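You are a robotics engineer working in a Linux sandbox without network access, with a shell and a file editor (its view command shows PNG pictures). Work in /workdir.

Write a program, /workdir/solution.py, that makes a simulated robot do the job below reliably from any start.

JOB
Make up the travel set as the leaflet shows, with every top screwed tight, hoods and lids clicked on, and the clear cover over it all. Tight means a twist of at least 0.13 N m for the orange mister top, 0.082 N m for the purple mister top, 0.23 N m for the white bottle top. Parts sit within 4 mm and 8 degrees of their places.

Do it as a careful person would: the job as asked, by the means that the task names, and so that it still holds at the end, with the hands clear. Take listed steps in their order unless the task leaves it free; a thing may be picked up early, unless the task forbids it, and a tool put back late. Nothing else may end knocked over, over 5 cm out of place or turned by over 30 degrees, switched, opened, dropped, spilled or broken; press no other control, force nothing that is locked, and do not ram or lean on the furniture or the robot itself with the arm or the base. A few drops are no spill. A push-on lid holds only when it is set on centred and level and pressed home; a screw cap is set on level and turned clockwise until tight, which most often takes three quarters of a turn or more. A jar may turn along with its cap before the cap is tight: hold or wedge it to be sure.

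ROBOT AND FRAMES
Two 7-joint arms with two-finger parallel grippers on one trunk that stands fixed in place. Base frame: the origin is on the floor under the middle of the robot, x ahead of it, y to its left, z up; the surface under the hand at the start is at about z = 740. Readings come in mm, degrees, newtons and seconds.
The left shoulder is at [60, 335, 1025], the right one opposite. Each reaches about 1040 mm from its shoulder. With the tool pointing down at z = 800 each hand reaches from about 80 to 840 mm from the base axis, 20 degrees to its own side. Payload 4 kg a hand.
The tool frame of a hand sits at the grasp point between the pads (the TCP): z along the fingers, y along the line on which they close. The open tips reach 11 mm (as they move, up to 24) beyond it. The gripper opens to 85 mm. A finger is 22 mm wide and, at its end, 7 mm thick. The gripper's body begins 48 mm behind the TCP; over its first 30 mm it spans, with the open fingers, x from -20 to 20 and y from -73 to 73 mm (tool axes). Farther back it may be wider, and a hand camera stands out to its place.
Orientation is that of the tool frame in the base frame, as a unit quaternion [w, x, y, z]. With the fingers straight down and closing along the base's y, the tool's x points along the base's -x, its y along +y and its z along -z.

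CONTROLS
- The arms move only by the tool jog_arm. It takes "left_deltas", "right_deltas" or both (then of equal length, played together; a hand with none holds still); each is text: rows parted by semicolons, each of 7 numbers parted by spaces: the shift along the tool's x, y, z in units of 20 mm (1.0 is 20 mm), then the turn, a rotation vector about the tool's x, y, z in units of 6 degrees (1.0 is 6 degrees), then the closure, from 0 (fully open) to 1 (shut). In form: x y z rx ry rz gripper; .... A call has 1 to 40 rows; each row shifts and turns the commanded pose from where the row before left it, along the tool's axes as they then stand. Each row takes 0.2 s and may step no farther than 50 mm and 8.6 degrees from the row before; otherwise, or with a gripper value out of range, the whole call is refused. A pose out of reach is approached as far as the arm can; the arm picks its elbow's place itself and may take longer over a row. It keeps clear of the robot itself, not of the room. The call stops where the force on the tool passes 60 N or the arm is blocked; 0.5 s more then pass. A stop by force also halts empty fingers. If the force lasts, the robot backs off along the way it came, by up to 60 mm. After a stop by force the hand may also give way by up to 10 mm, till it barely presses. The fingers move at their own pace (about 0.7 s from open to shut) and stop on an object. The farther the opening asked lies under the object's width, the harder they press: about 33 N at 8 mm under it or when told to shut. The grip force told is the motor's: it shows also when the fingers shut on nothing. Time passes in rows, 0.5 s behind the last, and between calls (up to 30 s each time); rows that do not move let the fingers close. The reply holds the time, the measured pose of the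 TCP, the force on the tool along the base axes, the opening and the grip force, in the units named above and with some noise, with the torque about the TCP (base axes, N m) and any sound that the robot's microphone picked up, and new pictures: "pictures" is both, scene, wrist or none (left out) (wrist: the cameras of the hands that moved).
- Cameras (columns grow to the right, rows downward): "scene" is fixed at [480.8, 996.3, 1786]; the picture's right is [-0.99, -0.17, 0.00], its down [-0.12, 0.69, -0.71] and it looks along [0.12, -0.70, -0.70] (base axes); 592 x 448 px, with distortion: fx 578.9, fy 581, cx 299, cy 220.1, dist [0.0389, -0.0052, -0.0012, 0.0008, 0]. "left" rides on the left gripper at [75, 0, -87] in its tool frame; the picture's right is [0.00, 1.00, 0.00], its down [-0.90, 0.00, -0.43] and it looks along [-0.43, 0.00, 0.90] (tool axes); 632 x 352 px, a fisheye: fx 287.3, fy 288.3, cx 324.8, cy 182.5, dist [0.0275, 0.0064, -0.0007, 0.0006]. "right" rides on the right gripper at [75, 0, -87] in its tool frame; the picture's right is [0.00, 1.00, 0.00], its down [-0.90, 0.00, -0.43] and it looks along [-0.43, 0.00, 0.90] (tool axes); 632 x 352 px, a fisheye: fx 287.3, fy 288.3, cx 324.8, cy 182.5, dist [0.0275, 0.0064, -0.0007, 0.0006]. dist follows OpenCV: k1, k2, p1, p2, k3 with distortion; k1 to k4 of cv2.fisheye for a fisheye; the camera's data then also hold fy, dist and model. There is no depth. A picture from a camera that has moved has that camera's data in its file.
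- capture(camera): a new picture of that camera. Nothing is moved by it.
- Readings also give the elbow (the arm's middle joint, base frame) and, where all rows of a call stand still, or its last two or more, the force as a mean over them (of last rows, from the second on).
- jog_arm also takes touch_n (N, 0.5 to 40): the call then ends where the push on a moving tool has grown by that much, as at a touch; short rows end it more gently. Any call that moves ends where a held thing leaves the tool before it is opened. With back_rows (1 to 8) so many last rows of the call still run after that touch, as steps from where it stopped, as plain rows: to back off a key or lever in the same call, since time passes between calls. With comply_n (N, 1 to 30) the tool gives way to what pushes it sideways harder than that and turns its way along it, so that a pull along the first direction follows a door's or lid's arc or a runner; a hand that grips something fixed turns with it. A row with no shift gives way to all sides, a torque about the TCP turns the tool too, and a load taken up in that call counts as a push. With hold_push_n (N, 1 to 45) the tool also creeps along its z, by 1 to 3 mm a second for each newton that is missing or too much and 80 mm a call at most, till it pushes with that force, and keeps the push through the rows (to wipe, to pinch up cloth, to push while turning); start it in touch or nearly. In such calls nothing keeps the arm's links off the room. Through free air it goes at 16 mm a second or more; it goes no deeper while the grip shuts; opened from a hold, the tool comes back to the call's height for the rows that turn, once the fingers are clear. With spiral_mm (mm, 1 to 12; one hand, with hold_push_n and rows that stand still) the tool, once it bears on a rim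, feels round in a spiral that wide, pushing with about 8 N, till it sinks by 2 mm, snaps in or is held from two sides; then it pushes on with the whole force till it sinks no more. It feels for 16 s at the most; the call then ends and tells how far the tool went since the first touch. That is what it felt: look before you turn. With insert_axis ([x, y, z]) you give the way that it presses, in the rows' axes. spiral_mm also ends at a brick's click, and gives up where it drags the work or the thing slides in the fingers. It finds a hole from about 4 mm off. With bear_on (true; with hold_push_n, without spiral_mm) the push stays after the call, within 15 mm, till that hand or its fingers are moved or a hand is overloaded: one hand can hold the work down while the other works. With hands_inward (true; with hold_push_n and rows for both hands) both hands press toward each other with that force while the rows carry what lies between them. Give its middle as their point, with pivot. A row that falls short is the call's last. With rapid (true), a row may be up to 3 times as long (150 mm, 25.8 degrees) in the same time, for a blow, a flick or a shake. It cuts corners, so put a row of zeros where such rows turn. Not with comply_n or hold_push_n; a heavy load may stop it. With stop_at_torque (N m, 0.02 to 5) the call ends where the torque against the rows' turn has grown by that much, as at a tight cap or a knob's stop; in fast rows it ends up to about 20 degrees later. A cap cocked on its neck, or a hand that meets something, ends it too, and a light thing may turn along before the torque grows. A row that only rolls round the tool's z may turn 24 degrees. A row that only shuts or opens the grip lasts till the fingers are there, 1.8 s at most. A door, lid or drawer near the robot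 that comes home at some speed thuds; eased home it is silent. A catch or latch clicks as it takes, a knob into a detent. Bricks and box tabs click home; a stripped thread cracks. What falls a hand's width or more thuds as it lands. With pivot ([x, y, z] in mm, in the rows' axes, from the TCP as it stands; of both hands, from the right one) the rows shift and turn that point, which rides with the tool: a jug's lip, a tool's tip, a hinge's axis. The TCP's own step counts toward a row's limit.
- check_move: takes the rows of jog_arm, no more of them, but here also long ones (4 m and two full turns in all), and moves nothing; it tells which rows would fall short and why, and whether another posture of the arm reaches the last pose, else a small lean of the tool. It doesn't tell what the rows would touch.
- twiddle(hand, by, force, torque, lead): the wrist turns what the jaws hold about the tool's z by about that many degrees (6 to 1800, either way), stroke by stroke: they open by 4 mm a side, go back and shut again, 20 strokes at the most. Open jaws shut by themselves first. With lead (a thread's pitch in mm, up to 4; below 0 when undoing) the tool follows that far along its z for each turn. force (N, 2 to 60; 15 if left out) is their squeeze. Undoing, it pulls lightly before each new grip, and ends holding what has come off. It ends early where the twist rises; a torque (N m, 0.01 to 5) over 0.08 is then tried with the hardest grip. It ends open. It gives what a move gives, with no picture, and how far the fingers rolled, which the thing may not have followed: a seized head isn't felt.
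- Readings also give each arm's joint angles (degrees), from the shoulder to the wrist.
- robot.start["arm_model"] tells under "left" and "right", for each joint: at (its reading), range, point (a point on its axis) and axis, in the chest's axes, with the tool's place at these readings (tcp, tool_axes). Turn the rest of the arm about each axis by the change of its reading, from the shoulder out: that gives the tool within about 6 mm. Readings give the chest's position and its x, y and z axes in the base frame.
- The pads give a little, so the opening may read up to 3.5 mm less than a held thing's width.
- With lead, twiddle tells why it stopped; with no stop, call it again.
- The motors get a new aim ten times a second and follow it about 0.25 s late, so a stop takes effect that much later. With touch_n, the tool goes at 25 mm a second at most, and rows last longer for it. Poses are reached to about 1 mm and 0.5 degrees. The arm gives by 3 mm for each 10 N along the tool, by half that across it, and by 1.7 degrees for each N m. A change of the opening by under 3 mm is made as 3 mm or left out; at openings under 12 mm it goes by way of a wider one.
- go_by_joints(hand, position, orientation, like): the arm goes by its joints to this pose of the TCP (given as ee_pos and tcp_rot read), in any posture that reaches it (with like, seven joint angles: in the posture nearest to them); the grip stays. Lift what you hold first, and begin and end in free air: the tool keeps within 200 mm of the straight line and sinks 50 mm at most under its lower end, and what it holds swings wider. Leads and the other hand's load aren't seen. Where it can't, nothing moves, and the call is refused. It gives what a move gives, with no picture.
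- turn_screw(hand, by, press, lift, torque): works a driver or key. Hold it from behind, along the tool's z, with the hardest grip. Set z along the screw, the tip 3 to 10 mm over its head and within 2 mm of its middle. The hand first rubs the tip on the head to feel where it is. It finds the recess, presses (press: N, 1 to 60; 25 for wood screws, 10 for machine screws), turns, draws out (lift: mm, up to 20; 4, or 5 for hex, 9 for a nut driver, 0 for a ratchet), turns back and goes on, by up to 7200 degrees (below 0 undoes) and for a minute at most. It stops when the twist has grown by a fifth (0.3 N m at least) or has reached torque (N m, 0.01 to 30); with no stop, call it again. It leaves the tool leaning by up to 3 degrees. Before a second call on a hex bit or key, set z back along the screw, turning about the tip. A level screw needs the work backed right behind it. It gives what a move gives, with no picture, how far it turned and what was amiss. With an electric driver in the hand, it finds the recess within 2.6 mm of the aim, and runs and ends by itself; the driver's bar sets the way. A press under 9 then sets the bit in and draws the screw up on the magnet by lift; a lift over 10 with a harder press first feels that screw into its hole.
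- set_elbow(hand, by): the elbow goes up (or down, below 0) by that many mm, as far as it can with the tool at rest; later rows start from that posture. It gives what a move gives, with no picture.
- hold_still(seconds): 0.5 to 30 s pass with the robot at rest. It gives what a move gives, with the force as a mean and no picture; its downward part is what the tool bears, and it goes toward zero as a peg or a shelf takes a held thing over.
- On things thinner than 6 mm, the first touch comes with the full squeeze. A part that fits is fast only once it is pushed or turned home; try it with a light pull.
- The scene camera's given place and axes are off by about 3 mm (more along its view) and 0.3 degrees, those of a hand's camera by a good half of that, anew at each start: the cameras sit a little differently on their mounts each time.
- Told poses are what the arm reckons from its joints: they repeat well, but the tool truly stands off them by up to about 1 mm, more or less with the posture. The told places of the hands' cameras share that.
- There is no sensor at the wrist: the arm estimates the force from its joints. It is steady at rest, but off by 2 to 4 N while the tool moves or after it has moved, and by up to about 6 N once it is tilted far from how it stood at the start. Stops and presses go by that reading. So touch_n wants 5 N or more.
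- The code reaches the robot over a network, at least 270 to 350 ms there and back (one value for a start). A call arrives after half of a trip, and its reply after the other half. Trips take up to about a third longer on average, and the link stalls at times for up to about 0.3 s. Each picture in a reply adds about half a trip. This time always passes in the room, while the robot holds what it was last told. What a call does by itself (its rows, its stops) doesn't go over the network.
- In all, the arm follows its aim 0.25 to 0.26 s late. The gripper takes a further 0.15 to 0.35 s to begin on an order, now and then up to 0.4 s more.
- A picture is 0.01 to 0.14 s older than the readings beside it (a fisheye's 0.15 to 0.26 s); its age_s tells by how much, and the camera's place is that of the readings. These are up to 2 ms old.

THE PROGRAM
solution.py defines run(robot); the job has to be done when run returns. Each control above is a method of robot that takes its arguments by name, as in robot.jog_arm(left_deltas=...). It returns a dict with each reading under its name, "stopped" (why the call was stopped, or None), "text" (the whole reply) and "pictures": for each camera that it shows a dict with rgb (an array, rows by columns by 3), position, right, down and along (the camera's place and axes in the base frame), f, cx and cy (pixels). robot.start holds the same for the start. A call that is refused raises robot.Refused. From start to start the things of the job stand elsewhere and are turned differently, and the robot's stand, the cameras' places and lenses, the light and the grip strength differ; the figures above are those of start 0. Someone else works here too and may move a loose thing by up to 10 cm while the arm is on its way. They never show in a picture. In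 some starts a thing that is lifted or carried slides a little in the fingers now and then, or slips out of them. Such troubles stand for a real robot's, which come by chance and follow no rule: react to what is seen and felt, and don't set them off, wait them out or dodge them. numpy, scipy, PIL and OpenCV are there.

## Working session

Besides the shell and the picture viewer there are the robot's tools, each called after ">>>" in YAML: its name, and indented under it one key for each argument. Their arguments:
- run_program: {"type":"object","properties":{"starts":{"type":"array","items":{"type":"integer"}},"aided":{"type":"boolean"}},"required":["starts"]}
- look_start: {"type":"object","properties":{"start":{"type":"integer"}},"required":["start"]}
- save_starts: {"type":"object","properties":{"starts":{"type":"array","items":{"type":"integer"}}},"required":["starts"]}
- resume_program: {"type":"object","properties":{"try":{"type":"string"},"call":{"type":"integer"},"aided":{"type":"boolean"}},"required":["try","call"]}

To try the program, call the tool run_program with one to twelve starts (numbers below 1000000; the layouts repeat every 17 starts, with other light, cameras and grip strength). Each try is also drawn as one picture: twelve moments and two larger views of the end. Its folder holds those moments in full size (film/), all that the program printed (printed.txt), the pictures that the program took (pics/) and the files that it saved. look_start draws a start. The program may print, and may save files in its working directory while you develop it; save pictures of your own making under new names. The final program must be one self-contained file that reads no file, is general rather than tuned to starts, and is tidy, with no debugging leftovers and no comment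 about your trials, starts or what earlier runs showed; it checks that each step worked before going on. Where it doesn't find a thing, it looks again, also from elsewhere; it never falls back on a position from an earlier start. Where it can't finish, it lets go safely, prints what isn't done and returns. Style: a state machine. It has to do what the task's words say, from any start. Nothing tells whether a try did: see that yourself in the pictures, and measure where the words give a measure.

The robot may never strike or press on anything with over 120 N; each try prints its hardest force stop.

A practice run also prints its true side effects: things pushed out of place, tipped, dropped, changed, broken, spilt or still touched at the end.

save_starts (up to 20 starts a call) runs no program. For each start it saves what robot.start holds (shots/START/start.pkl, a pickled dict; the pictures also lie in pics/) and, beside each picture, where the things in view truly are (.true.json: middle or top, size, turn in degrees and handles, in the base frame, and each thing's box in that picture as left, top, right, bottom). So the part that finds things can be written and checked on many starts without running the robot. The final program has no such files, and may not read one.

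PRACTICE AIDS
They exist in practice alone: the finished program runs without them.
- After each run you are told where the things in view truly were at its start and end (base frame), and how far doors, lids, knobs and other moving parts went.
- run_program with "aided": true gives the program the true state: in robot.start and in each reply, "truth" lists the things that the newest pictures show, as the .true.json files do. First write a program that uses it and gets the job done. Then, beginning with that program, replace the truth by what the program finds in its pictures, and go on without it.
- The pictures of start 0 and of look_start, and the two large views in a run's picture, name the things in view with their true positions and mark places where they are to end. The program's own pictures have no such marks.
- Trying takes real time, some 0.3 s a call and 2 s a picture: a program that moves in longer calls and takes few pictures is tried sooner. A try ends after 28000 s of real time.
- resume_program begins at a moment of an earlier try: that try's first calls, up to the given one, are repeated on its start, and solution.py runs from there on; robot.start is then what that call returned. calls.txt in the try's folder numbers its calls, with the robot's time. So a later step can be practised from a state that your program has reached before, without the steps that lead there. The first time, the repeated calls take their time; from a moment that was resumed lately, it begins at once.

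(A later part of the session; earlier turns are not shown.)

```bash
cd /workdir/dev/src; cat d_find.py
```

```text
class Chart:
    """A grid over part of the table, onto which pictures are laid out at a chosen height."""

    def __init__(self, low, high, pitch):
        self.pitch = pitch
        self.x, self.y = np.meshgrid(np.arange(low[0], high[0], pitch), np.arange(low[1], high[1], pitch))

    @classmethod
    def around(cls, xy, reach, pitch):
        return cls(np.subtract(xy[:2], reach), np.add(xy[:2], reach), pitch)

    def pixels(self, view, z):
        return view.project(np.stack([self.x, self.y, np.full_like(self.x, z)], -1))

    def offsets(self, reach):
        steps = np.arange(-math.ceil(reach / self.pitch), math.ceil(reach / self.pitch) + 1) * self.pitch
        return np.meshgrid(steps, steps)

    @staticmethod
    def average(values, free, kernel):
        """Mean of the visible values under a kernel at each place, and the share of the kernel that is visible."""
        kernel = (kernel / kernel.sum()).astype(np.float32)
        seen = cv2.filter2D(free, -1, kernel, borderType=cv2.BORDER_CONSTANT)
        return cv2.filter2D(values * free, -1, kernel, borderType=cv2.BORDER_CONSTANT) / (seen + 0.05), seen

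    def disc(self, view, likeness, radius, z):
        pixels = self.pixels(view, z)
        return self.average(view.sample(likeness, pixels), view.sample(view.free, pixels),
                            np.hypot(*self.offsets(radius)) <= max(radius, self.pitch))

    def ring(self, view, picture, radius, z):
        """How well the edges round each place follow a circle (-1 to 1), and the share of it that is visible."""
        pixels = self.pixels(view, z)
        image, free = view.sample(picture, pixels), view.sample(view.free, pixels)
        gx, gy = (cv2.Sobel(image, -1, a, 1 - a, scale=0.125 / self.pitch) for a in (1, 0))
        energy = (gx * gx + gy * gy).sum(2) + 0.04 ** 2
        dx, dy = self.offsets(radius + 2 * self.pitch)
        band = np.exp(-0.5 * ((np.hypot(dx, dy) - radius) / (0.6 * self.pitch)) ** 2)
        band, angle = (band / band.sum()).astype(np.float32), 2 * np.arctan2(dy, dx).astype(np.float32)
        fit = (cv2.filter2D((gx * gx - gy * gy).sum(2) / energy * free, -1, band * np.cos(angle))
               + cv2.filter2D(2 * (gx * gy).sum(2) / energy * free, -1, band * np.sin(angle)))
        seen = cv2.filter2D(free, -1, band, borderType=cv2.BORDER_CONSTANT)
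        return fit / (seen + 0.05), seen

    def weight(self, view, z):
        """Views from close above count most."""
        drop = max(view.origin[2] - z, 1.0)
        return (drop ** 2 / (drop ** 2 + (self.x - view.origin[0]) ** 2 + (self.y - view.origin[1]) ** 2)) ** 2

    def peaks(self, score, count, spacing):
        score, found = score.copy(), []
        for _ in range(count):
            index = np.unravel_index(np.argmax(score), score.shape)
            found.append((np.array([self.x[index], self.y[index]]), float(score[index])))
            score[np.hypot(self.x - self.x[index], self.y - self.y[index]) < spacing] = -1
        return found


def evidence(views, chart, kind, foot):
    """For each place of a chart, how much the views speak for such a thing standing there (0 to 1)."""
    total, weights = np.zeros_like(chart.x), 0.0
    levels = np.array((0.7, 0.8, 0.9) if kind in STICKS else (0.15, 0.45, 0.7)) * kind.height
    for view in views:
        weight = chart.weight(view, foot + kind.height)
        if weight.max() < 0.1:
            continue
        likeness = view.likeness(kind.colour)
        discs = [chart.disc(view, likeness, (0.3 if kind is SPATULA else 0.85) * kind.radius_at(h), foot + h)
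                 for h in levels]
        picture = 3 * view.detail() if kind is MISTER else view.log
        rings = [chart.ring(view, picture, r, foot + h) for r, h in kind.rings]
        colour = np.mean([value for value, _ in discs], 0)
        shape = np.maximum(0, np.mean([value for value, _ in rings], 0)) if rings else colour
        weight = weight * np.mean([seen for _, seen in discs + rings], 0) ** 3
        total = total + weight * np.sqrt(np.maximum(0, colour * shape))
        weights = weights + weight
    return (total / (weights + 0.1)) ** 2


def find_fixture(views, chart, kind):
    """The likeliest place of a box-like thing, and how well it fits there (0 to 1)."""
    layers = []
    for *_, z in kind.marks:
        total, weights = 0.0, 0.0
        for view in views:
            pixels = chart.pixels(view, z)
            weight = chart.weight(view, z) * view.sample(view.free, pixels)
            total, weights = total + weight * view.sample(view.likeness(kind.colour), pixels), weights + weight
        layers.append((total / (weights + 0.01)).astype(np.float32))
    dx, dy = chart.offsets(max(math.hypot(max(-a, b), w / 2) for a, b, w, _ in kind.marks) + 12)
    best = (-1.0, None, None)
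    for yaw in np.arange(-90, 90, 3.0):
        u, v = np.tensordot(turn(-yaw)[:2, :2], (dx, dy), 1)
        score = 0.0
        for layer, (a, b, w, _) in zip(layers, kind.marks):
            out = np.maximum(np.abs(u - (a + b) / 2) - (b - a) / 2, np.abs(v) - w / 2)
            inside = np.clip(0.5 - out / chart.pitch, 0, 1)
            border = np.clip(0.5 - (out - 10) / chart.pitch, 0, 1) - inside
            kernel = inside / inside.sum() - 0.7 * border / border.sum()
            score = score + cv2.filter2D(layer, -1, kernel.astype(np.float32), borderType=cv2.BORDER_CONSTANT)
        (xy, value), = chart.peaks(score / len(layers), 1, 1)
        best = max(best, (value, xy, yaw), key=lambda entry: entry[0])
    return Thing(kind, best[1], TABLE, best[2]), best[0]


def fit_case(views, case, reaches=(9, 6, 4, 2.5, 1.5)):
    """Refines the place of the case by its plate and its wells. Returns it with the support."""
    rims = [circle(r, PLATE, int(12 + 1.5 * r)) for _, _, r, _ in WELLS]
    points, tangents = joined([rectangle(302, 126, PLATE, 5)]
                              + [(p + (*well[:2], 0), t) for (p, t), well in zip(rims, WELLS)])

    def model(values, _):
        axes = turn(values[2])
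        return points @ axes.T + point(values, values[3]), tangents @ axes.T, 1.0

    values, support = fit_edges(views, model, (*case.xy, case.yaw, 0.0), (8, 8, 4, 1), reaches)
    return Thing(CASE, values[:2], TABLE, values[2]), support


def fit_part(views, part, freedom, reaches=(3, 2, 1.5), heading=0.0, pivot=0.0):
    """Refines the place of a part by its edges. Returns it with the support.

    freedom is how far it may be expected to shift and to turn, about the point at the height of the pivot,
    along and about three axes: that of the heading, that across it and the vertical.
    """
    kind, frame, own = part.kind, turn(heading), part.frame
    edges = {view: outline(kind, (view.origin - part.centre()) @ own) for view in views}

    def placement(values):
        axes = Rotation.from_rotvec(frame @ values[3:6], degrees=True).as_matrix() @ own
        return part.centre(pivot) + frame @ values[:3] - pivot * axes[:, 2], axes

    def model(values, view):
        foot, axes = placement(values)
        points, tangents, shown = edges[view]
        outward = np.where(np.abs(tangents[:, 2:]) < 0.1, np.cross(tangents, UP), unit(points * (1, 1, 0)))
        return (points + values[6] * outward) @ axes.T + foot, tangents @ axes.T, shown

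    spin = freedom[5] if kind in (COVER, SPATULA) or not part.upright else 0.01
    values, support = fit_edges(views, model, np.zeros(7), (*freedom[:5], spin, 0.3), reaches)
    foot, axes = placement(values)
    spun = swung(axes[:, 2]).T @ axes[:, 0]
    yaw = part.yaw + wrap(azimuth(spun) - part.yaw)
    return Thing(kind, foot[:2], foot[2], yaw, tuple(axes[:, 2])), support


def best_fit(views, guesses, *arguments, **options):
    return max((fit_part(views, guess, *arguments, **options) for guess in guesses), key=lambda fit: fit[1])


def fit_near(view, part):
    """Finds a standing part that may be some mm from where it is expected."""
    guesses = [replace(part, xy=part.xy + shift) for shift in itertools.product((0, -4, 4), repeat=2)]
    return best_fit([view], guesses, (3, 3, 1, 0.5, 0.5, 0), (6, 4, 3, 2))


def fit_swung(views, part, pivot, heading):
    """Finds a part that may have swung about the point at which fingers with some heading hold it."""
    ahead, across, _ = turn(heading).T
    guesses = []
    for pitch, shift, drop in itertools.product(range(-27, 28, 3), (-3, 0, 3), (0, 5)):
        axis = Rotation.from_rotvec(pitch * across, degrees=True).apply(part.axis)
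        foot = part.centre(pivot) + shift * ahead - (pivot + drop) * axis
        guesses.append(replace(part, xy=foot[:2], foot=foot[2], axis=tuple(axis)))
    return best_fit(views, guesses, (2, 1.5, 2, 0.5, 2, 1), heading=heading, pivot=pivot)


def stands_in_place(view, part):
    """Whether a view from above shows a part where it should be. A thin one may lean a little in its well."""
    guesses, play = [part], 0
    if part.kind in STICKS:
        guesses += [replace(part, axis=tuple(-attitude(heading, 4)[:, 2])) for heading in range(0, 360, 60)]
        play = 4
    seen, support = best_fit([view], guesses, (2, 2, 0.5, 1, 1, 3), (5, 3, 2, 1.5), pivot=part.kind.height)
    return support > 0.25 and apart(seen.top, part.xy) < 5 + play


def right_way_round(views, hood):
    """A hood's wall is see-through. Its closed end has the full colour from above, and looks pale from the side."""
    tint = np.array(COLOURS[hood.kind.colour][0])

    def depth_of_colour(part):
        disc = part.top + np.vstack([circle(radius, -0.5, 12)[0] for radius in (3, 7)]) @ part.frame.T
        seen = [(view, view.project(disc)) for view in views]
        colours = [(view.sample(view.log, at) - view.table)[view.sample(view.free, at) > 0.99] for view, at in seen]
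        return (chroma(np.vstack(colours)) @ tint).mean() / (tint @ tint)

    standing, inverted = sorted((hood, hood.flipped), key=lambda part: part.tilt)
    if standing.tilt < 45:
        return standing if depth_of_colour(standing) > 0.73 else inverted
    return min(standing, inverted, key=depth_of_colour)


class Search:
    """The search for a round part that may stand, lie or lean in any way, among things whose places are known."""

    def __init__(self, views, kind, things):
        self.kind, self.things = kind, things
        alike = [thing for thing in things if thing.kind.colour == kind.colour or kind is MISTER and thing.kind is not CASE]
        self.views = [view.without(alike) for view in views]
        self.maps = [self._maps(view) for view in self.views]
        self.random = np.random.default_rng(0)
        self.centre = (kind.height - kind.tail) / 2
        eyes = [self.centre * UP + 200 * np.array([0, math.sin(a), math.cos(a)]) for a in np.radians(np.arange(0, 181, 5))]
        self.points, self.tangents, self.shown = map(np.array, zip(*(outline(kind, eye, 4.5) for eye in eyes)))
        self.body = np.vstack([circle(0.7 * (3 if kind is SPATULA else kind.radius_at(h)), h, 5)[0] @ turn(12 * i)
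                               for i, h in enumerate(np.quantile(kind.tinted, np.linspace(0, 1, 6)))])

    def _maps(self, view):
        """For each pixel the grain, the likeness to the part's colour, and whether it can be seen."""
        grain = view.grain()
        if self.kind is MISTER:
            # Clear plastic shows as a tangle of edges that run every way.
            tangle = (cv2.GaussianBlur(np.linalg.norm(grain, axis=2), (0, 0), 4)
                      - np.linalg.norm(cv2.GaussianBlur(grain, (0, 0), 4), axis=2))
            likeness = np.clip(10 * tangle - 0.2, 0, 1) * (view.log[..., 1] > view.table[1] - 0.7)
        else:
            likeness = view.likeness(self.kind.colour)
        return (np.dstack([grain, likeness, view.free]) * view.free[..., None]).astype(np.float32)

    def scores(self, middles, axes, blur):
        """How well each of many placements agrees with the edges and the colours in the views (0 to 1)."""
        edges = colours = weights = 0.0
        for view, maps in zip(self.views, self.maps):
            maps = cv2.GaussianBlur(maps, (0, 0), blur)
            eye = view.origin - middles
            index = np.rint(np.degrees(np.arccos((unit(eye) * axes).sum(1))) / 5).astype(int)
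            across = unit(np.cross(axes, eye))
            frames, feet = np.stack([-across, np.cross(across, axes), axes], 1), (middles - self.centre * axes)[:, None]
            points, shown = feet + self.points[index] @ frames, self.shown[index]
            pixels = view.project(points)
            u, v = np.moveaxis(unit(view.project(points + 0.2 * self.tangents[index] @ frames) - pixels), -1, 0)
            seen, inside = view.sample(maps, pixels), view.sample(maps, view.project(feet + self.body @ frames))
            agreement = np.clip(2.5 * blur * ((v * v - u * u) * seen[..., 0] - 2 * u * v * seen[..., 1]), -0.3, 1)
            weight = (eye[:, 2] ** 2 / (eye ** 2).sum(1)) ** 2
            edges = edges + weight * (agreement * shown).sum(1) / (0.5 * shown.sum(1) + 0.5 * self.shown.sum(1).mean())
            colours = colours + weight * inside[..., 2].mean(1)
            weights = weights + weight * inside[..., 3].mean(1)
        return np.maximum(edges, 0) * np.sqrt(colours / (weights + 0.3)) / (weights + 0.3)

    def seeds(self, chart, count=120):
        """The places where the part's colour is seen from all sides, other than inside known things."""
        levels, scores = np.arange(TABLE + 5, 880, 8.0), []
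        likeness = [cv2.GaussianBlur(maps[..., 2:], (0, 0), 3) for maps in self.maps]
        for z in levels:
            total = sum(chart.weight(view, z)[..., None] * view.sample(image, chart.pixels(view, z))
                        for view, image in zip(self.views, likeness))
            scores.append(total[..., 0] / (total[..., 1] + 0.3) * (chart.x > TABLE_EDGE))
        places = np.stack(np.broadcast_arrays(chart.x, chart.y, levels[:, None, None]), -1).reshape(-1, 3)
        places, found = places[np.argsort(-np.ravel(scores))[:40 * count]], []
        for thing in self.things:
            places = places[thing.distance(places) > (-22 if thing.kind is CASE else 0)]
        while len(places) and len(found) < count:
            found.append(places[0])
            places = places[np.linalg.norm(places - places[0], axis=1) > 0.5 * self.kind.radius + 3]
        return np.reshape(found, (-1, 3))

    def grounded(self, middles, axes):
        """The placements, raised where they would reach into the table."""
        radii, heights = np.array(self.kind.profile).T
        lowest = ((heights - self.centre) * axes[:, 2:] - radii * np.hypot(axes[:, :1], axes[:, 1:2])).min(1)
        return middles + np.maximum(0, TABLE - 1 - middles[:, 2] - lowest)[:, None] * UP

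    @staticmethod
    def fittest(middles, axes, scores, count):
        """The best placements that differ from each other."""
        order, kept = np.argsort(-scores), []
        while len(order) and len(kept) < count:
            kept.append(order[0])
            order = order[(np.linalg.norm(middles[order] - middles[order[0]], axis=1) > 6) | (axes[order] @ axes[order[0]] < 0.95)]
        return middles[kept], axes[kept]

    def best(self, chart):
        """The likeliest placement and its score."""
        seeds, lever = np.repeat(self.seeds(chart), 50, 0), self.centre - np.mean(self.kind.tinted)
        if not len(seeds):
            return None, 0.0
        axes = unit(self.random.normal(size=seeds.shape) * np.resize([(1, 1, 0.2), (1, 1, 1), (0.1, 0.1, 1)], seeds.shape))
        middles = self.grounded(seeds + lever * axes, axes)
        scores = self.scores(middles, axes, 4.0)
        for count, step in zip(np.geomspace(150, 8, 10).astype(int), np.geomspace(1, 0.15, 10)):
            middles, axes = (np.repeat(values, 2400 // count, 0) for values in self.fittest(middles, axes, scores, count))
            tinted, sway = middles - lever * axes, step * self.random.uniform(size=(len(axes), 1))
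            axes = unit(axes + 0.4 * sway * self.random.normal(size=axes.shape))
            middles = tinted + 8 * sway * self.random.normal(size=axes.shape) + lever * axes
            axes[::4] *= -1
            middles = self.grounded(middles, axes)
            scores = self.scores(middles, axes, 0.5 + 3 * step)
        fits = [fit_part(self.views, Thing.about(self.kind, middle, axis, azimuth(axis) + 90), (2, 2, 2, 6, 6, 6),
                         pivot=self.centre)[0] for middle, axis in zip(*self.fittest(middles, axes, scores, 6))]
        fits += [fit.flipped for fit in fits]
        scores = self.scores(np.array([fit.middle for fit in fits]), np.array([fit.axis for fit in fits]), 0.9)
        return fits[np.argmax(scores)], scores.max()


class Table:
    """What is known of the things on the table."""

    WHOLE = Chart((480, -500), (960, 620), 3)
    FRONT = Chart((490, -480), (860, 440), 2)
    REACHABLE = Chart((490, -520), (900, 520), 4)

    def __init__(self):
        self.case = self.rack = None
        self.loose, self.placed, self.refuted = [], [], []

    def things(self, without=None):
        things = [self.case, self.rack] + self.loose + [thing for _, thing in self.placed]
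        return [thing for thing in things if thing is not None and thing is not without]

    def in_well(self, well):
        return [thing for at, thing in self.placed if at == well]

    def well(self, well, case=None):
        case = case or self.case
        return case.xy if well is None else case.at(*WELLS[well][:2])

    def move_case(self, case):
        self.case = case
        for well, thing in self.placed:
            thing.xy, thing.axis = self.well(well), tuple(UP)

    def _fit_case(self, views, case, *reaches):
        """Fits the case by what its contents leave in sight."""
        contents = [replace(thing, xy=self.well(well, case)) for well, thing in self.placed if well is not None]
        return fit_case([view.without(contents, 1) for view in views], case, *reaches)

    def find_case(self, views, chart):
        rough, _ = find_fixture(views, chart, CASE)
        if self.case:
            guesses = [self.case, replace(rough, yaw=self.case.yaw + wrap(rough.yaw - self.case.yaw, 180))]
        else:
            guesses = [rough, replace(rough, yaw=rough.yaw - 180)]
        fits = [self._fit_case(sorted(views, key=lambda view: apart(view.origin, case.xy))[:4], case) for case in guesses]
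        case, support = max(fits, key=lambda fit: fit[1])
        if support < 0.3:
            raise Trouble('the case is not to be seen')
        self.move_case(case)

    def refine_case(self, view):
        """Brings the place of the case up to date from a close view."""
        case, support = self._fit_case([view], self.case)
        if support < 0.5:
            self.find_case([view], Chart.around(self.case.xy, 290, 3))
            case, support = self._fit_case([view], self.case)
        if support < 0.4:
            raise Trouble('the case is not to be seen')
        self.move_case(case)

    def confirm_case(self, view):
        case, support = self._fit_case([view], self.case, (2.5, 1.5))
        if support < 0.45 or apart(case.xy, self.case.xy) > 4:
            raise Trouble('the case is not where it was seen')

    def read(self, views, wanted):
        """Finds the case, the rack and the parts that are still wanted (a list of kinds).

        A part that doesn't stand where it stood before may have fallen, and is doubtful.
        """
        self.find_case(views, self.WHOLE)
        trusted = None if self.rack is None else [part for part in self.loose if part.in_order]
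        self.loose = []
        bare = [view.without(self.things(self.rack)) for view in views]
        self._find_rack(bare, [kind for kind in RACK_HOLES if kind in wanted], trusted)
        cover, score = find_fixture(bare, self.WHOLE, COVER)
        covers = [cover] if COVER in wanted and score > 0.15 else []
        bare = [view.without([self.rack] + self.loose) for view in bare]
        self.loose += covers
        for kind in (kind for kind in LOOSE if kind in wanted):
            if kind is MISTER:
                bare = [view.without(covers) for view in bare]
            found = self._find_standing(bare, kind, wanted.count(kind), trusted)
            self.loose += found
            bare = [view.without(found) for view in bare]
        for kind in dict.fromkeys(wanted):
            if kind is not COVER and sum(part.kind is kind for part in self.loose) < wanted.count(kind):
                part, score = Search(views, kind, self.things() + self.refuted).best(self.REACHABLE)
                if score > 0.02:
                    self.loose.append(replace(part, doubtful=True))

    @staticmethod
    def _sifted(finds, trusted):
        """The parts among some finds (part, score). More is asked of those in new places."""
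        for part, _ in finds:
            part.doubtful = trusted is not None and not any(old.kind is part.kind and apart(old.xy, part.xy) < 12 for old in trusted)
        return [part for part, score in finds if score > (0.04 if not part.doubtful else 0.06 if part.kind is MISTER else 0.12)]

    def _find_rack(self, views, contents, trusted):
        rack, _ = find_fixture(views, self.WHOLE, RACK)
        if self.rack:
            yaws = [self.rack.yaw + wrap(rack.yaw - self.rack.yaw, 180)]
        else:
            yaws = [rack.yaw, rack.yaw - 180]
        options = []
        for turned in (replace(rack, yaw=yaw) for yaw in yaws):
            charts = [Chart.around(turned.at(RACK_HOLES[kind]), 14, 1) for kind in contents]
            peaks = [chart.peaks(evidence(views, chart, kind, kind.foot), 1, 1)[0] for chart, kind in zip(charts, contents)]
            finds = [(Thing(kind, xy, kind.foot, turned.yaw), score) for kind, (xy, score) in zip(contents, peaks)]
            options.append((sum(score for _, score in finds), turned, finds))
        _, self.rack, finds = max(options, key=lambda option: option[0])
        self.loose += self._sifted(finds, trusted)

    def _find_standing(self, views, kind, count, trusted):
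        chart = self.FRONT
        score = evidence(views, chart, kind, TABLE)
        ground = np.stack([chart.x, chart.y, np.full_like(chart.x, TABLE + 1)], -1)
        for thing in self.things() + [thing for thing in self.refuted if thing.kind is kind]:
            score[thing.distance(ground) < kind.radius - 5] = 0
        return self._sifted([(Thing(kind, xy), value) for xy, value in chart.peaks(score, count, 2 * kind.radius - 2)], trusted)

    def disturbed(self, view):
        """Whether a loose thing near the hand stands elsewhere than it did."""
        for thing in self.loose:
            if thing.kind is not COVER and thing.in_order and apart(thing.xy, view.origin) < 200:
                chart = Chart.around(thing.xy, 135, 2.5)
                score = evidence([view.without(self.things(thing))], chart, thing.kind, thing.foot)
                score[chart.x < TABLE_EDGE + 8] = 0
                away = np.hypot(chart.x - thing.xy[0], chart.y - thing.xy[1])
                if score[away < 112].max() > max(0.1, 3 * score[away < 9].max()):
                    return True
        return False

    def level_under(self, part):
        """The height of the table, the case's plate or the floor of a well, whichever is under a part."""
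        for well, (_, _, radius, floor) in enumerate(WELLS):
            if apart(part.middle, self.well(well)) < max(0, radius - part.kind.radius) + 4:
                return floor
        return PLATE if self.case.distance(point(part.middle, TABLE)) < 0 else TABLE

    def examine(self, views, part):
        """Finds out from some close views how a doubtful part stands or lies. Returns it as it is."""
        kind = part.kind
        self.loose.remove(part)
        search = Search(views, kind, self.things())
        found, score = search.best(Chart.around(part.middle, 70, 4))
        if score > 0.06:
            in_hole = kind in STICKS and abs(found.axis[2]) > 0.95
            guesses = [found]
            if in_hole:
                foot = max(kind.foot, self.level_under(found))
                guesses = [Thing(kind, found.middle[:2], foot, yaw) for yaw in range(0, 180, 15)]
            found, support = best_fit(search.views, guesses, (2, 2, 2, 4, 4, 8), pivot=search.centre)
        if score <= 0.06 or support < (0.3 if kind is MISTER or in_hole else 0.42):
            self.refuted.append(part)
            raise Trouble('no %s is where one seemed to be' % kind.name)
        if kind in HOODS:
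            found = right_way_round(views, found)
        level = self.level_under(found)
        gap = found.surface()[:, 2].min() - level
        if in_hole:
            found.foot = foot
        elif abs(found.axis[2]) > 0.975 and kind not in RACK_HOLES and abs(gap) < 8.5:
            found = Thing.about(kind, found.middle, np.sign(found.axis[2]) * UP).resting(level)
        elif gap < 3.5 and (level == TABLE or gap > -6):
            found = found.resting(level)
        self.loose.append(found)
        return found

    @staticmethod
    def locate(view, part):
        """Measures the place of a part in a close view from above."""
        if part.upright:
            rough, score = Table._spot(view, part)
            guesses = [replace(rough, xy=rough.xy + shift) for shift in itertools.product((0, -2.5, 2.5), repeat=2)]
            found, support = best_fit([view], guesses, (3, 3, 0.3, 0.1, 0.1, 5), (4, 3, 2, 1.5))
        else:
            found, support = fit_part([view], part, (2, 2, 0.3, 1, 1, 3), (4, 3, 2, 1.5), pivot=np.mean(part.kind.tinted))
            score = support
        if support < (0.25 if score > 0.05 else 0.5):
            part.doubtful = True
            raise Trouble('the %s is not where it was seen' % part.kind.name)
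        part.xy, part.yaw = found.xy, found.yaw
        if not part.upright:
            part.foot, part.axis = found.foot, found.axis

    @staticmethod
    def _spot(view, part):
        """The likeliest place, near the known one, of a standing part, and how well it fits there."""
        if part.kind is COVER:
            rough, score = find_fixture([view], Chart.around(part.xy, 70, 1.5), COVER)
            return replace(rough, yaw=part.yaw + wrap(rough.yaw - part.yaw, 180)), score
        chart = Chart.around(part.xy, 20 + part.kind.radius, 1)
        score = evidence([view], chart, part.kind, part.foot) * (np.hypot(chart.x - part.xy[0], chart.y - part.xy[1]) < 16)
        crest = score >= 0.6 * score.max()
        return replace(part, xy=np.array([chart.x[crest].mean(), chart.y[crest].mean()])), score.max()
```

```bash
cd /workdir/dev/src; cat g_job.py
```

```text
# ----------------------------------------------------------------------------------------------- the job

# Where the cameras go to see the whole table, and how that round is varied (shift, heading) when it is made again.
SURVEY = {'right': ((560, -330), (560, -100), (730, -100), (730, -330)),
          'left': ((560, 370), (560, 120), (730, 120), (730, 370))}
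SURVEY_VARIANTS = (((0, 0), 0), ((25, 60), 12), ((-25, -60), -12))
# How often a step may go wrong, end in a knock, or be planned, before it is given up.
TRIES, KNOCKS, ROUNDS = 8, 4, 20
# Degrees by which a hand gives for each N m.
GIVE = 1.7


def probes(rings):
    """Where a part is tried (ahead, aside): at the aim, and in rings round it while it stays on the rim."""
    return [np.zeros(2)] + [0.9 * ring * turn(360 * (i + (ring - 1) / 2) / (2 + 4 * ring))[:2, 0]
                            for ring in range(1, rings + 1) for i in range(2 + 4 * ring)]


@dataclass
class Progress:
    """How far the step at hand has come, and what that has taken."""
    set_in: bool = False
    fast: bool = False
    turned: float = 0.0
    rounds: int = 0
    failures: int = 0
    knocks: int = 0


class Job:
    """The state machine. Each state is a method that returns the next one."""

    def __init__(self, robot):
        self.robot = robot
        reading = dict(robot.start)
        self.arms = {side: Arm(robot, side, reading) for side in HANDS}
        self.table = Table()
        self.todo, self.progress, self.surveys = list(STEPS), Progress(), 0
        self.arm = self.part = self.goal = self.plan = self.load = self.target = None

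    @property
    def step(self):
        return self.todo[0]

    @property
    def grasp(self):
        return GRASPS[self.step.kind]

    @property
    def carried(self):
        return self.load.at(self.arm.tcp, self.arm.axes)

    def other(self, arm):
        return self.arms['left' if arm.side == 'right' else 'right']

    def standing(self, foot, xy=None):
        """The step's part, imagined upright and in line with the case, at its well or at another place."""
        return Thing(self.step.kind, self.table.well(self.step.well) if xy is None else xy, foot, self.table.case.yaw)

    def leaving(self, thing):
        """The hand's pose in which the load is where a thing stands."""
        heading = self.plan.leave.heading
        if thing.kind in (COVER, SPATULA) and thing.upright:
            heading += wrap(thing.yaw - self.load.yaw - heading, 180)
        return self.load.pose(thing, heading)

    def run(self):
        state = self.survey
        while state:
            try:
                state = state()
            except (Trouble, self.robot.Refused) as trouble:
                print('%s: %s' % (state.__name__, trouble))
                self.progress.failures += 1
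                self.progress.knocks += isinstance(trouble, Knock)
                left = min(TRIES - self.progress.failures, KNOCKS - self.progress.knocks)
                state = self.recover if left > 0 else self.give_up if left > -3 else None
        print('Not done: ' + ', '.join(map(str, self.todo)) if self.todo else 'The travel set is made up.')

    # Finding and taking a part.

    def survey(self):
        """Looks over the whole table."""
        shift, heading = SURVEY_VARIANTS[self.surveys % len(SURVEY_VARIANTS)]
        self.surveys += 1
        views = []
        for side, places in SURVEY.items():
            arm = self.arms[side]
            self.other(arm).park()
            camera = attitude(heading, 25) @ CAMERA
            poses = [Pose(point(np.add(xy, shift), 1040) - camera, heading, 25).within_reach(side) for xy in places]
            arm.travel(poses[0].at_height(TRAVEL_HEIGHT))
            seen = [arm.look(85, pose) for pose in poses]
            views += arm.calibrate(seen) if arm.white is None else seen
        self.table.read(views, [step.kind for step in self.todo[self.progress.set_in:]])
        return self.review if self.progress.set_in else self.choose

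    def choose(self):
        """Picks the part for the step, and the hand and hold for it. A part that has gone astray comes first."""
        step, table, tilts = self.step, self.table, self.grasp.tilts
        self.progress.rounds += 1
        if self.progress.rounds > ROUNDS:
            return self.give_up
        self.goal = self.standing(step.seat)
        parts = sorted((part for part in table.loose if part.kind is step.kind),
                       key=lambda part: (not part.doubtful, part.in_order, apart(part.xy, self.goal.xy)))
        if not parts:
            raise Trouble('no %s is to be seen' % step.kind.name)
        options = [(part, () if part.in_order else tilts) for part in parts]
        for self.part, by_way_of in options + [(part, tilts) for part in parts if part.in_order]:
            if self.part.doubtful:
                return self.inspect
            self.plan = plan_transfer(self.part, self.goal, table.things(self.part), by_way_of)
            if self.plan:
                self.arm = self.arms[self.plan.side]
                return self.approach
        raise Trouble('no hand has room or reach for the ' + step.kind.name)

    def inspect(self):
        """Looks at a doubtful part from close by. It may turn out to stand in its place."""
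        step, table, middle = self.step, self.table, self.part.middle
        self.arm = arm = min(self.arms.values(), key=lambda arm: apart(middle, SHOULDERS[arm.side]))
        self.other(arm).park()
        poses = viewpoints(arm.side, self.part, table.things())
        arm.travel(poses[0].at_height(max(TRAVEL_HEIGHT, poses[0].grip[2])))
        was_fast, self.progress.fast = self.progress.fast, False
        part, goal = table.examine([arm.look(85, pose) for pose in poses], self.part), self.standing(step.seat)
        turned = wrap(part.yaw - goal.yaw, 180) if step.kind is SPATULA else 0
        askew = max(part.tilt, abs(turned)) > (20 if step.kind in HOODS else 10)
        if askew or apart(part.middle, goal.xy) > 4.5 or not -9 < part.foot - step.seat < 4.5:
            self.progress.turned = 0.0
            return self.choose
        table.loose.remove(part)
        self.note_set_in(was_fast)
        return self.done if self.progress.fast else self.fasten

    def approach(self):
        """Goes over the part and measures its place."""
        arm, part, plan, table = self.arm, self.part, self.plan, self.table
        self.other(arm).park()
        if part.kind is COVER and plan.end is self.goal:
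            # The cover hides most of the case once it is in the hand.
            arm.travel(plan.leave.at_height(TRAVEL_HEIGHT).shifted(-90 * plan.leave.ahead))
            table.refine_case(arm.look(85))
        hover = plan.take.at_height(part.highest + 22)
        sight = replace(hover, lean=float(np.clip(hover.lean, 5, 56)), roll=0.0)
        if sight.turn_to(hover).any():
            sight = sight.at_height(clear_height(sight, hover, self.grasp.wide, table.things(), margin=6))
        arm.travel(sight.at_height(max(TRAVEL_HEIGHT, sight.grip[2])))
        view = arm.look(self.grasp.wide)
        if not self.progress.failures and table.disturbed(view):
            raise Trouble('something has been moved')
        before = replace(part)
        table.locate(arm.look(sight.within_reach(arm.side)), part)
        if apart(before.xy, part.xy) > 5:
            return self.choose
        swing = part.yaw - before.yaw if part.kind in (COVER, SPATULA) else 0.0
        if abs(part.tilt - 90) < 45:
            swing = wrap(azimuth(part.axis) - azimuth(before.axis))
        self.plan = replace(plan, take=plan.hold.pose(part, plan.take.heading + swing, plan.take.roll))
        return self.grip

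    def grip(self):
        arm, grasp, part, take = self.arm, self.grasp, self.part, self.plan.take
        part.doubtful = True
        arm.line_up(take.at_height(arm.told.grip[2] - 2), 1.2)
        # The tips go right down to the table for a thin thing that lies there, or they would ride up on it.
        thin = part.kind in STICKS and part.highest < TABLE + 20
        if arm.move(take.shifted(-6 * thin * UP), pace=2.5 if thin else 5, touch_n=8) and arm.pose.grip[2] > take.grip[2] + 3 * thin:
            raise Trouble('the hand touched something on its way down')
        arm.move(grasp.width - grasp.squeeze, rest=1)
        if not arm.holding or abs(arm.opening - grasp.width) > 3:
            raise Trouble('the fingers did not close on the ' + part.kind.name)
        self.load = Load.gripped(part, arm.pose)
        self.table.loose.remove(part)
        return self.deliver

    # Bringing it to its place.

    def deliver(self):
        return self.aim if self.plan.end is self.goal else self.set_down

    def carry(self, pose):
        """Brings the load to a pose. It is kept just clear of what is under it, so that it can't fall far."""
        arm = self.arm
        arm.resync()
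        start = arm.told
        way = clear_way(start, pose, arm.opening, self.table.things(), self.load.surface)
        heights = [ahead.grip[2] for ahead in way[1:]] + [max(way[-1].grip[2], pose.grip[2])]
        lift, out, over = (end.at_height(min(height, end.grip[2] + rise)) for end, height, rise in (
            (start, heights[0], 30), (start, heights[0], straight_rise(self.load.kind)), (pose, heights[-1], 30)))
        way = [spot.at_height(height).within_reach(arm.side) for spot, height in zip(way, heights)]
        arm.move(lift, pace=10)
        arm.move(out, *way, over, pose, pace=22, swing=5)

    def put_aside(self):
        """Finds a free place for a load that may have slid in the fingers, so that it can be taken anew."""
        plan = plan_setting_down(self.plan, self.load, self.carried, self.standing(self.step.seat), self.table.things())
        self.plan = plan or self.plan
        return self.deliver

    def show(self):
        """Holds a long part that may have slid in the fingers up to the other hand's camera, which sees it from the side."""
        arm, viewer = self.arm, self.other(self.arm)
        inward = 1 if arm.side == 'right' else -1
        viewer.park()
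        shown = Pose(np.array([600.0, 0.0, 980.0]), 25 * inward, self.plan.leave.lean)
        self.carry(shown)
        sights = [Pose(shown.grip + turn(heading) @ (-85, 0, -30), heading, 70) for heading in (-55 * inward, -80 * inward)]
        away = sights[0].shifted(-150 * sights[0].ahead)
        viewer.travel(away)
        views = [viewer.look(85, pose).without([arm]) for pose in sights]
        viewer.move(away)
        viewer.park()
        pivot = self.plan.hold.height
        part, support = fit_swung(views, self.carried, pivot, shown.heading)
        if support > 0.3:
            # Two cameras differ by a few mm, so a small shift says nothing.
            shift = part.centre(pivot) - self.carried.centre(pivot)
            shift *= np.abs(shift) < (3.0, 3.0, 4.0)
            self.load = Load.gripped(replace(part, xy=part.xy - shift[:2], foot=part.foot - shift[2]), arm.pose)
        return self.deliver

    def set_down(self):
        """Leaves the load on the table, or on whatever it meets on the way there."""
        end = self.plan.end
        pose = self.leaving(end)
        with contextlib.suppress(Knock):
            self.carry(pose.shifted(15 * UP))
            self.arm.move(pose.shifted(-8 * UP), pace=2.5, touch_n=6)
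        part = settled(self.carried) if end.tilt < LYING else self.carried.resting(TABLE)
        self.let_go()
        self.table.loose.append(replace(part, doubtful=part.kind is not COVER))
        return self.choose

    def aim(self):
        """Looks at the load and at its place in one picture, from a little way back."""
        arm, step, table = self.arm, self.step, self.table
        pose = over = self.leaving(self.standing(step.rim + step.kind.tail + 6))
        if step.kind is not COVER:
            drop = over.grip[2] + 122 - step.rim
            back = min(step.kind.radius, 20) + 4 + drop * max(0.12, step.kind.radius / 115)
            pose = replace(over, lean=min(over.lean, 44)).shifted(-back * over.ahead)
        self.carry(pose.at_height(clear_height(pose, over, arm.opening, table.things(), self.load.surface, 5)))
        view, before = arm.look(), table.well(step.well)
        if not arm.holding:
            raise Trouble('the %s has left the fingers' % step.kind.name)
        part, support = fit_part([view], self.carried, (1.5, 0.3, 0.5, 0.3, 1, 1),
                                 heading=arm.pose.heading, pivot=self.plan.hold.height)
        if support > 0.3:
            self.load = Load(part, view.tcp, view.tool)
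        if step.kind is COVER:
            table.confirm_case(view)
        else:
            view = view.without([self.carried])
            table.refine_case(view)
        self.target = table.well(step.well)
        if apart(self.target, before) > 12:
            return self.aim
        for below in table.in_well(step.well)[-1:]:
            if below.kind is not MISTER:
                seen, support = fit_part([view], below, (0.5, 0.5, 0.5, 2, 2, 0), (4, 3, 2, 1.5))
                if support < 0.25:
                    raise Trouble('the %s is not in its well' % below.kind.name)
                self.target = seen.top[:2]
        return self.insert

    def insert(self):
        """Lowers the load into its place, and feels about for it if it stays on the rim."""
        arm, step = self.arm, self.step
        arm.sounds.clear()
        above = self.leaving(self.standing(step.rim + 3, self.target))
        arm.line_up(above.at_height(arm.told.grip[2]), 1.0, self.load.foot)
        if arm.told.grip[2] > above.grip[2] + 12 and arm.move(above, pace=5, touch_n=7):
            raise Trouble('the %s touched something on its way down' % step.kind.name)
        for probe in probes(self.grasp.rings + (self.progress.failures > 1)):
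            xy = self.target + turn(above.heading)[:2, :2] @ probe
            arm.line_up(self.leaving(self.standing(step.rim + 2.5, xy)), 0.35, self.load.foot)
            bottom = arm.told.shifted((step.seat - 3 - self.carried.foot) * UP)
            arm.move(bottom, pace=2.5, touch_n=6)
            if step.seat + 2.5 < self.carried.foot < step.rim - 3:
                arm.move(bottom.shifted(-8 * UP), pace=2.5, touch_n=9)
            if self.carried.foot < step.seat + 3:
                return self.press if step.home and not step.twist else self.release
            arm.move(arm.told.shifted(6 * UP), pace=6)
        raise Trouble('the %s does not go in' % step.kind.name)

    def push_home(self, limit, slipped):
        """Pushes down in small steps till something clicks, the force has reached a limit, or slipped() holds."""
        arm, start = self.arm, self.arm.told
        for depth in range(3, 70, 3):
            if arm.heard_click or arm.push > limit or slipped():
                break
            arm.move(start.shifted(-depth * (UP + 0.15 * start.ahead)), rest=2)
        arm.move(start, pace=8)

    def press(self):
        self.push_home(28, lambda: self.carried.foot < self.step.home - 3)
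        return self.release

    def let_go(self):
        self.arm.resync()
        self.arm.move(self.grasp.loose, rest=1)
        self.load = None
        self.arm.move(self.arm.told.shifted(30 * UP), pace=10)

    def release(self):
        self.let_go()
        self.note_set_in(self.arm.heard_click and not self.step.twist)
        return self.check if self.progress.fast else self.fasten

    def note_set_in(self, fast):
        self.part = self.standing(self.step.seat)
        self.table.placed.append((self.step.well, self.part))
        self.progress.set_in, self.progress.fast = True, fast or self.step.home is None

    # Making it fast.

    def fasten(self):
        return self.screw if self.step.twist else self.press_with_tips

    def press_with_tips(self):
        """Presses a hood or a lid home with the tips of the shut fingers."""
        part, things = self.part, self.table.things()
        hold = Hold(25, part.kind.height + 20)
        options = [(*best_pose(side, part, hold, 0, things), side) for side in HANDS]
        _, pose, side = max(options, key=lambda option: option[0])
        if pose is None:
            raise Trouble('no hand has room or reach for the ' + part.kind.name)
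        self.arm = arm = self.arms[side]
        self.other(arm).park()
        arm.travel(pose.at_height(TRAVEL_HEIGHT))
        view = arm.look(self.grasp.wide, pose.at_height(part.top[2] + 30).within_reach(side))
        seen, _ = fit_near(view, part)
        pose = pose.over(seen.top).shifted(4.8 * pose.ahead)
        arm.move(0)
        arm.line_up(pose.at_height(part.top[2] + 24), 0.8)
        arm.sounds.clear()
        arm.move(pose.at_height(part.top[2] + 8), pace=2.5, touch_n=6)
        self.push_home(52, lambda: arm.pose.grip[2] < part.top[2] + 6)
        arm.move(arm.told.shifted(15 * UP), self.grasp.wide)
        self.progress.fast = arm.heard_click
        if not self.progress.fast:
            raise Trouble('the %s has not clicked on' % part.kind.name)
        return self.check

    def screw(self):
        """One hand holds the bottle and feels the twist, the other turns the top stroke by stroke."""
        step, grasp, table, top = self.step, self.grasp, self.table, self.part
        side, first, last, hold = plan_screwing(top, table.case, table.things())
        self.arm = arm = self.arms[side]
        holder = self.other(arm)
        aside = first.heading - hold.heading
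        entry = first.toward(last, np.clip((aside - math.copysign(95, aside)) / (first.heading - last.heading), 0, 1))
        holder.park()
        arm.travel(entry.at_height(1000).shifted(-200 * entry.ahead))
        self.hold_bottle(holder, hold)

        arm.move(grasp.wide, entry.at_height(TRAVEL_HEIGHT).within_reach(side))
        view = arm.look(entry.at_height(top.top[2] + 22).within_reach(side))
        seen, support = fit_near(view, top)
        if support < 0.25:
            raise Trouble('the %s is not on its bottle' % step.kind.name)
        entry, first, last = (pose.over(seen.centre(10)) for pose in (entry, first, last))
        arm.resync()
        if arm.move(grasp.loose, entry, pace=5, touch_n=8):
            raise Trouble('the hand touched something on its way down')
        self.progress.fast = self.turn_tight(holder, first, last)

        arm.move(entry)
        arm.rise()
        arm.move(arm.told.shifted(-150 * entry.ahead + 40 * UP))
        holder.move(45, rest=1)
        holder.park()
        if not self.progress.fast:
            raise Trouble('the %s does not get tight' % step.kind.name)
        return self.check

    def hold_bottle(self, holder, hold):
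        table = self.table
        bottle = table.in_well(self.step.well)[0]
        holder.travel(hold.at_height(TRAVEL_HEIGHT).shifted(-60 * hold.ahead))
        before = bottle.xy
        table.refine_case(holder.look(85, hold.at_height(900).shifted(-40 * hold.ahead)))
        if apart(before, bottle.xy) > 10:
            raise Trouble('the case has been moved')
        hold = hold.shifted(point(bottle.xy - before, 0))
        width = GRASPS[bottle.kind].width
        holder.move(width + 9)
        holder.line_up(hold.at_height(885), 0.8)
        if holder.move(hold, pace=5, touch_n=8):
            raise Trouble('the hand touched something on its way down')
        holder.move(width - 9, rest=1)
        if not holder.holding:
            raise Trouble('the fingers did not close on the ' + bottle.kind.name)

    def turn_tight(self, holder, first, last):
        """Makes strokes till two in a row have twisted the holding hand hard enough. Returns whether they did."""
        arm, step, grasp, progress = self.arm, self.step, self.grasp, self.progress
        at_rest, stroke, twists, tight = holder.pose.heading, first.heading - last.heading, [], 0
        while len(twists) * stroke < 800 and tight < 2:
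            sunk = (step.seat - step.home) * min(1.0, progress.turned / 450) * UP
            arm.move(grasp.loose, first.shifted(-sunk))
            arm.resync(0.6)
            arm.move(first.shifted(-sunk), grasp.width - grasp.squeeze, first.shifted(-sunk - 3 * UP),
                     last.shifted(-sunk - 4 * UP), swing=6, rest=2)
            if not (arm.holding and holder.holding):
                raise Trouble('the %s or its bottle has left the fingers' % step.kind.name)
            progress.turned += stroke
            twists.append(wrap(at_rest - holder.pose.heading) / GIVE)
            twist = twists[-1] - min(0.0, np.median(twists))
            tight = tight + 1 if twist > max(1.25 * step.twist, 0.25) and progress.turned > 300 else 0
        arm.move(last.shifted(-sunk), grasp.loose)
        return tight == 2

    # Making sure.

    def check(self):
        """Makes sure by a look from above that the part stands in its place."""
        arm, step, part = self.arm, self.step, self.part
        part.foot = step.home or step.seat
        pose = Pose(point(part.xy, max(part.top[2] + 30, 900)), bearing(arm.side, part.xy), 37)
        if step.kind is COVER:
            pose = self.plan.leave.at_height(930)
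            if arm.parked:
                self.other(arm).park()
                arm.travel(pose.at_height(TRAVEL_HEIGHT))
        arm.rise(pose.grip[2])
        view = arm.look(self.grasp.wide + 10, pose.within_reach(arm.side))
        if step.kind is not COVER:
            self.table.refine_case(view)
        if stands_in_place(view, part):
            return self.done
        if step.kind is COVER:
            raise Trouble('the cover does not sit on the case')
        return self.review

    def review(self):
        """Has a closer look taken at a part that was set in, but may not have stayed there."""
        if self.step.kind is COVER:
            return self.check
        self.table.placed.pop()
        self.table.loose.append(self.part)
        self.part.doubtful, self.progress.set_in = True, False
        return self.inspect

    def done(self):
        print('done:', self.step)
        self.part.foot = self.step.home or self.step.seat
        self.todo.pop(0)
        self.progress = Progress()
        self.table.refuted.clear()
        return self.choose if self.todo else self.finish

    # After trouble, and at the end.

    def recover(self):
        if self.load and self.arm.holding:
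            return self.put_aside if self.step.kind.foot == TABLE else self.show
        self.load = None
        self.clear_hands()
        return self.survey

    def clear_hands(self):
        for arm in sorted(self.arms.values(), key=lambda arm: -arm.pose.grip[2]):
            if not arm.parked:
                arm.resync()
                arm.move(arm.opening + 7 if arm.holding else max(arm.opening, arm.width), rest=1)
                arm.park()

    def give_up(self):
        if self.load and self.arm.holding:
            self.put_aside()
            if self.plan.end is self.goal:
                self.plan = replace(self.plan, leave=self.plan.take, end=self.part)
            self.set_down()
        return self.finish

    def finish(self):
        self.clear_hands()


def run(robot):
    Job(robot).run()
```

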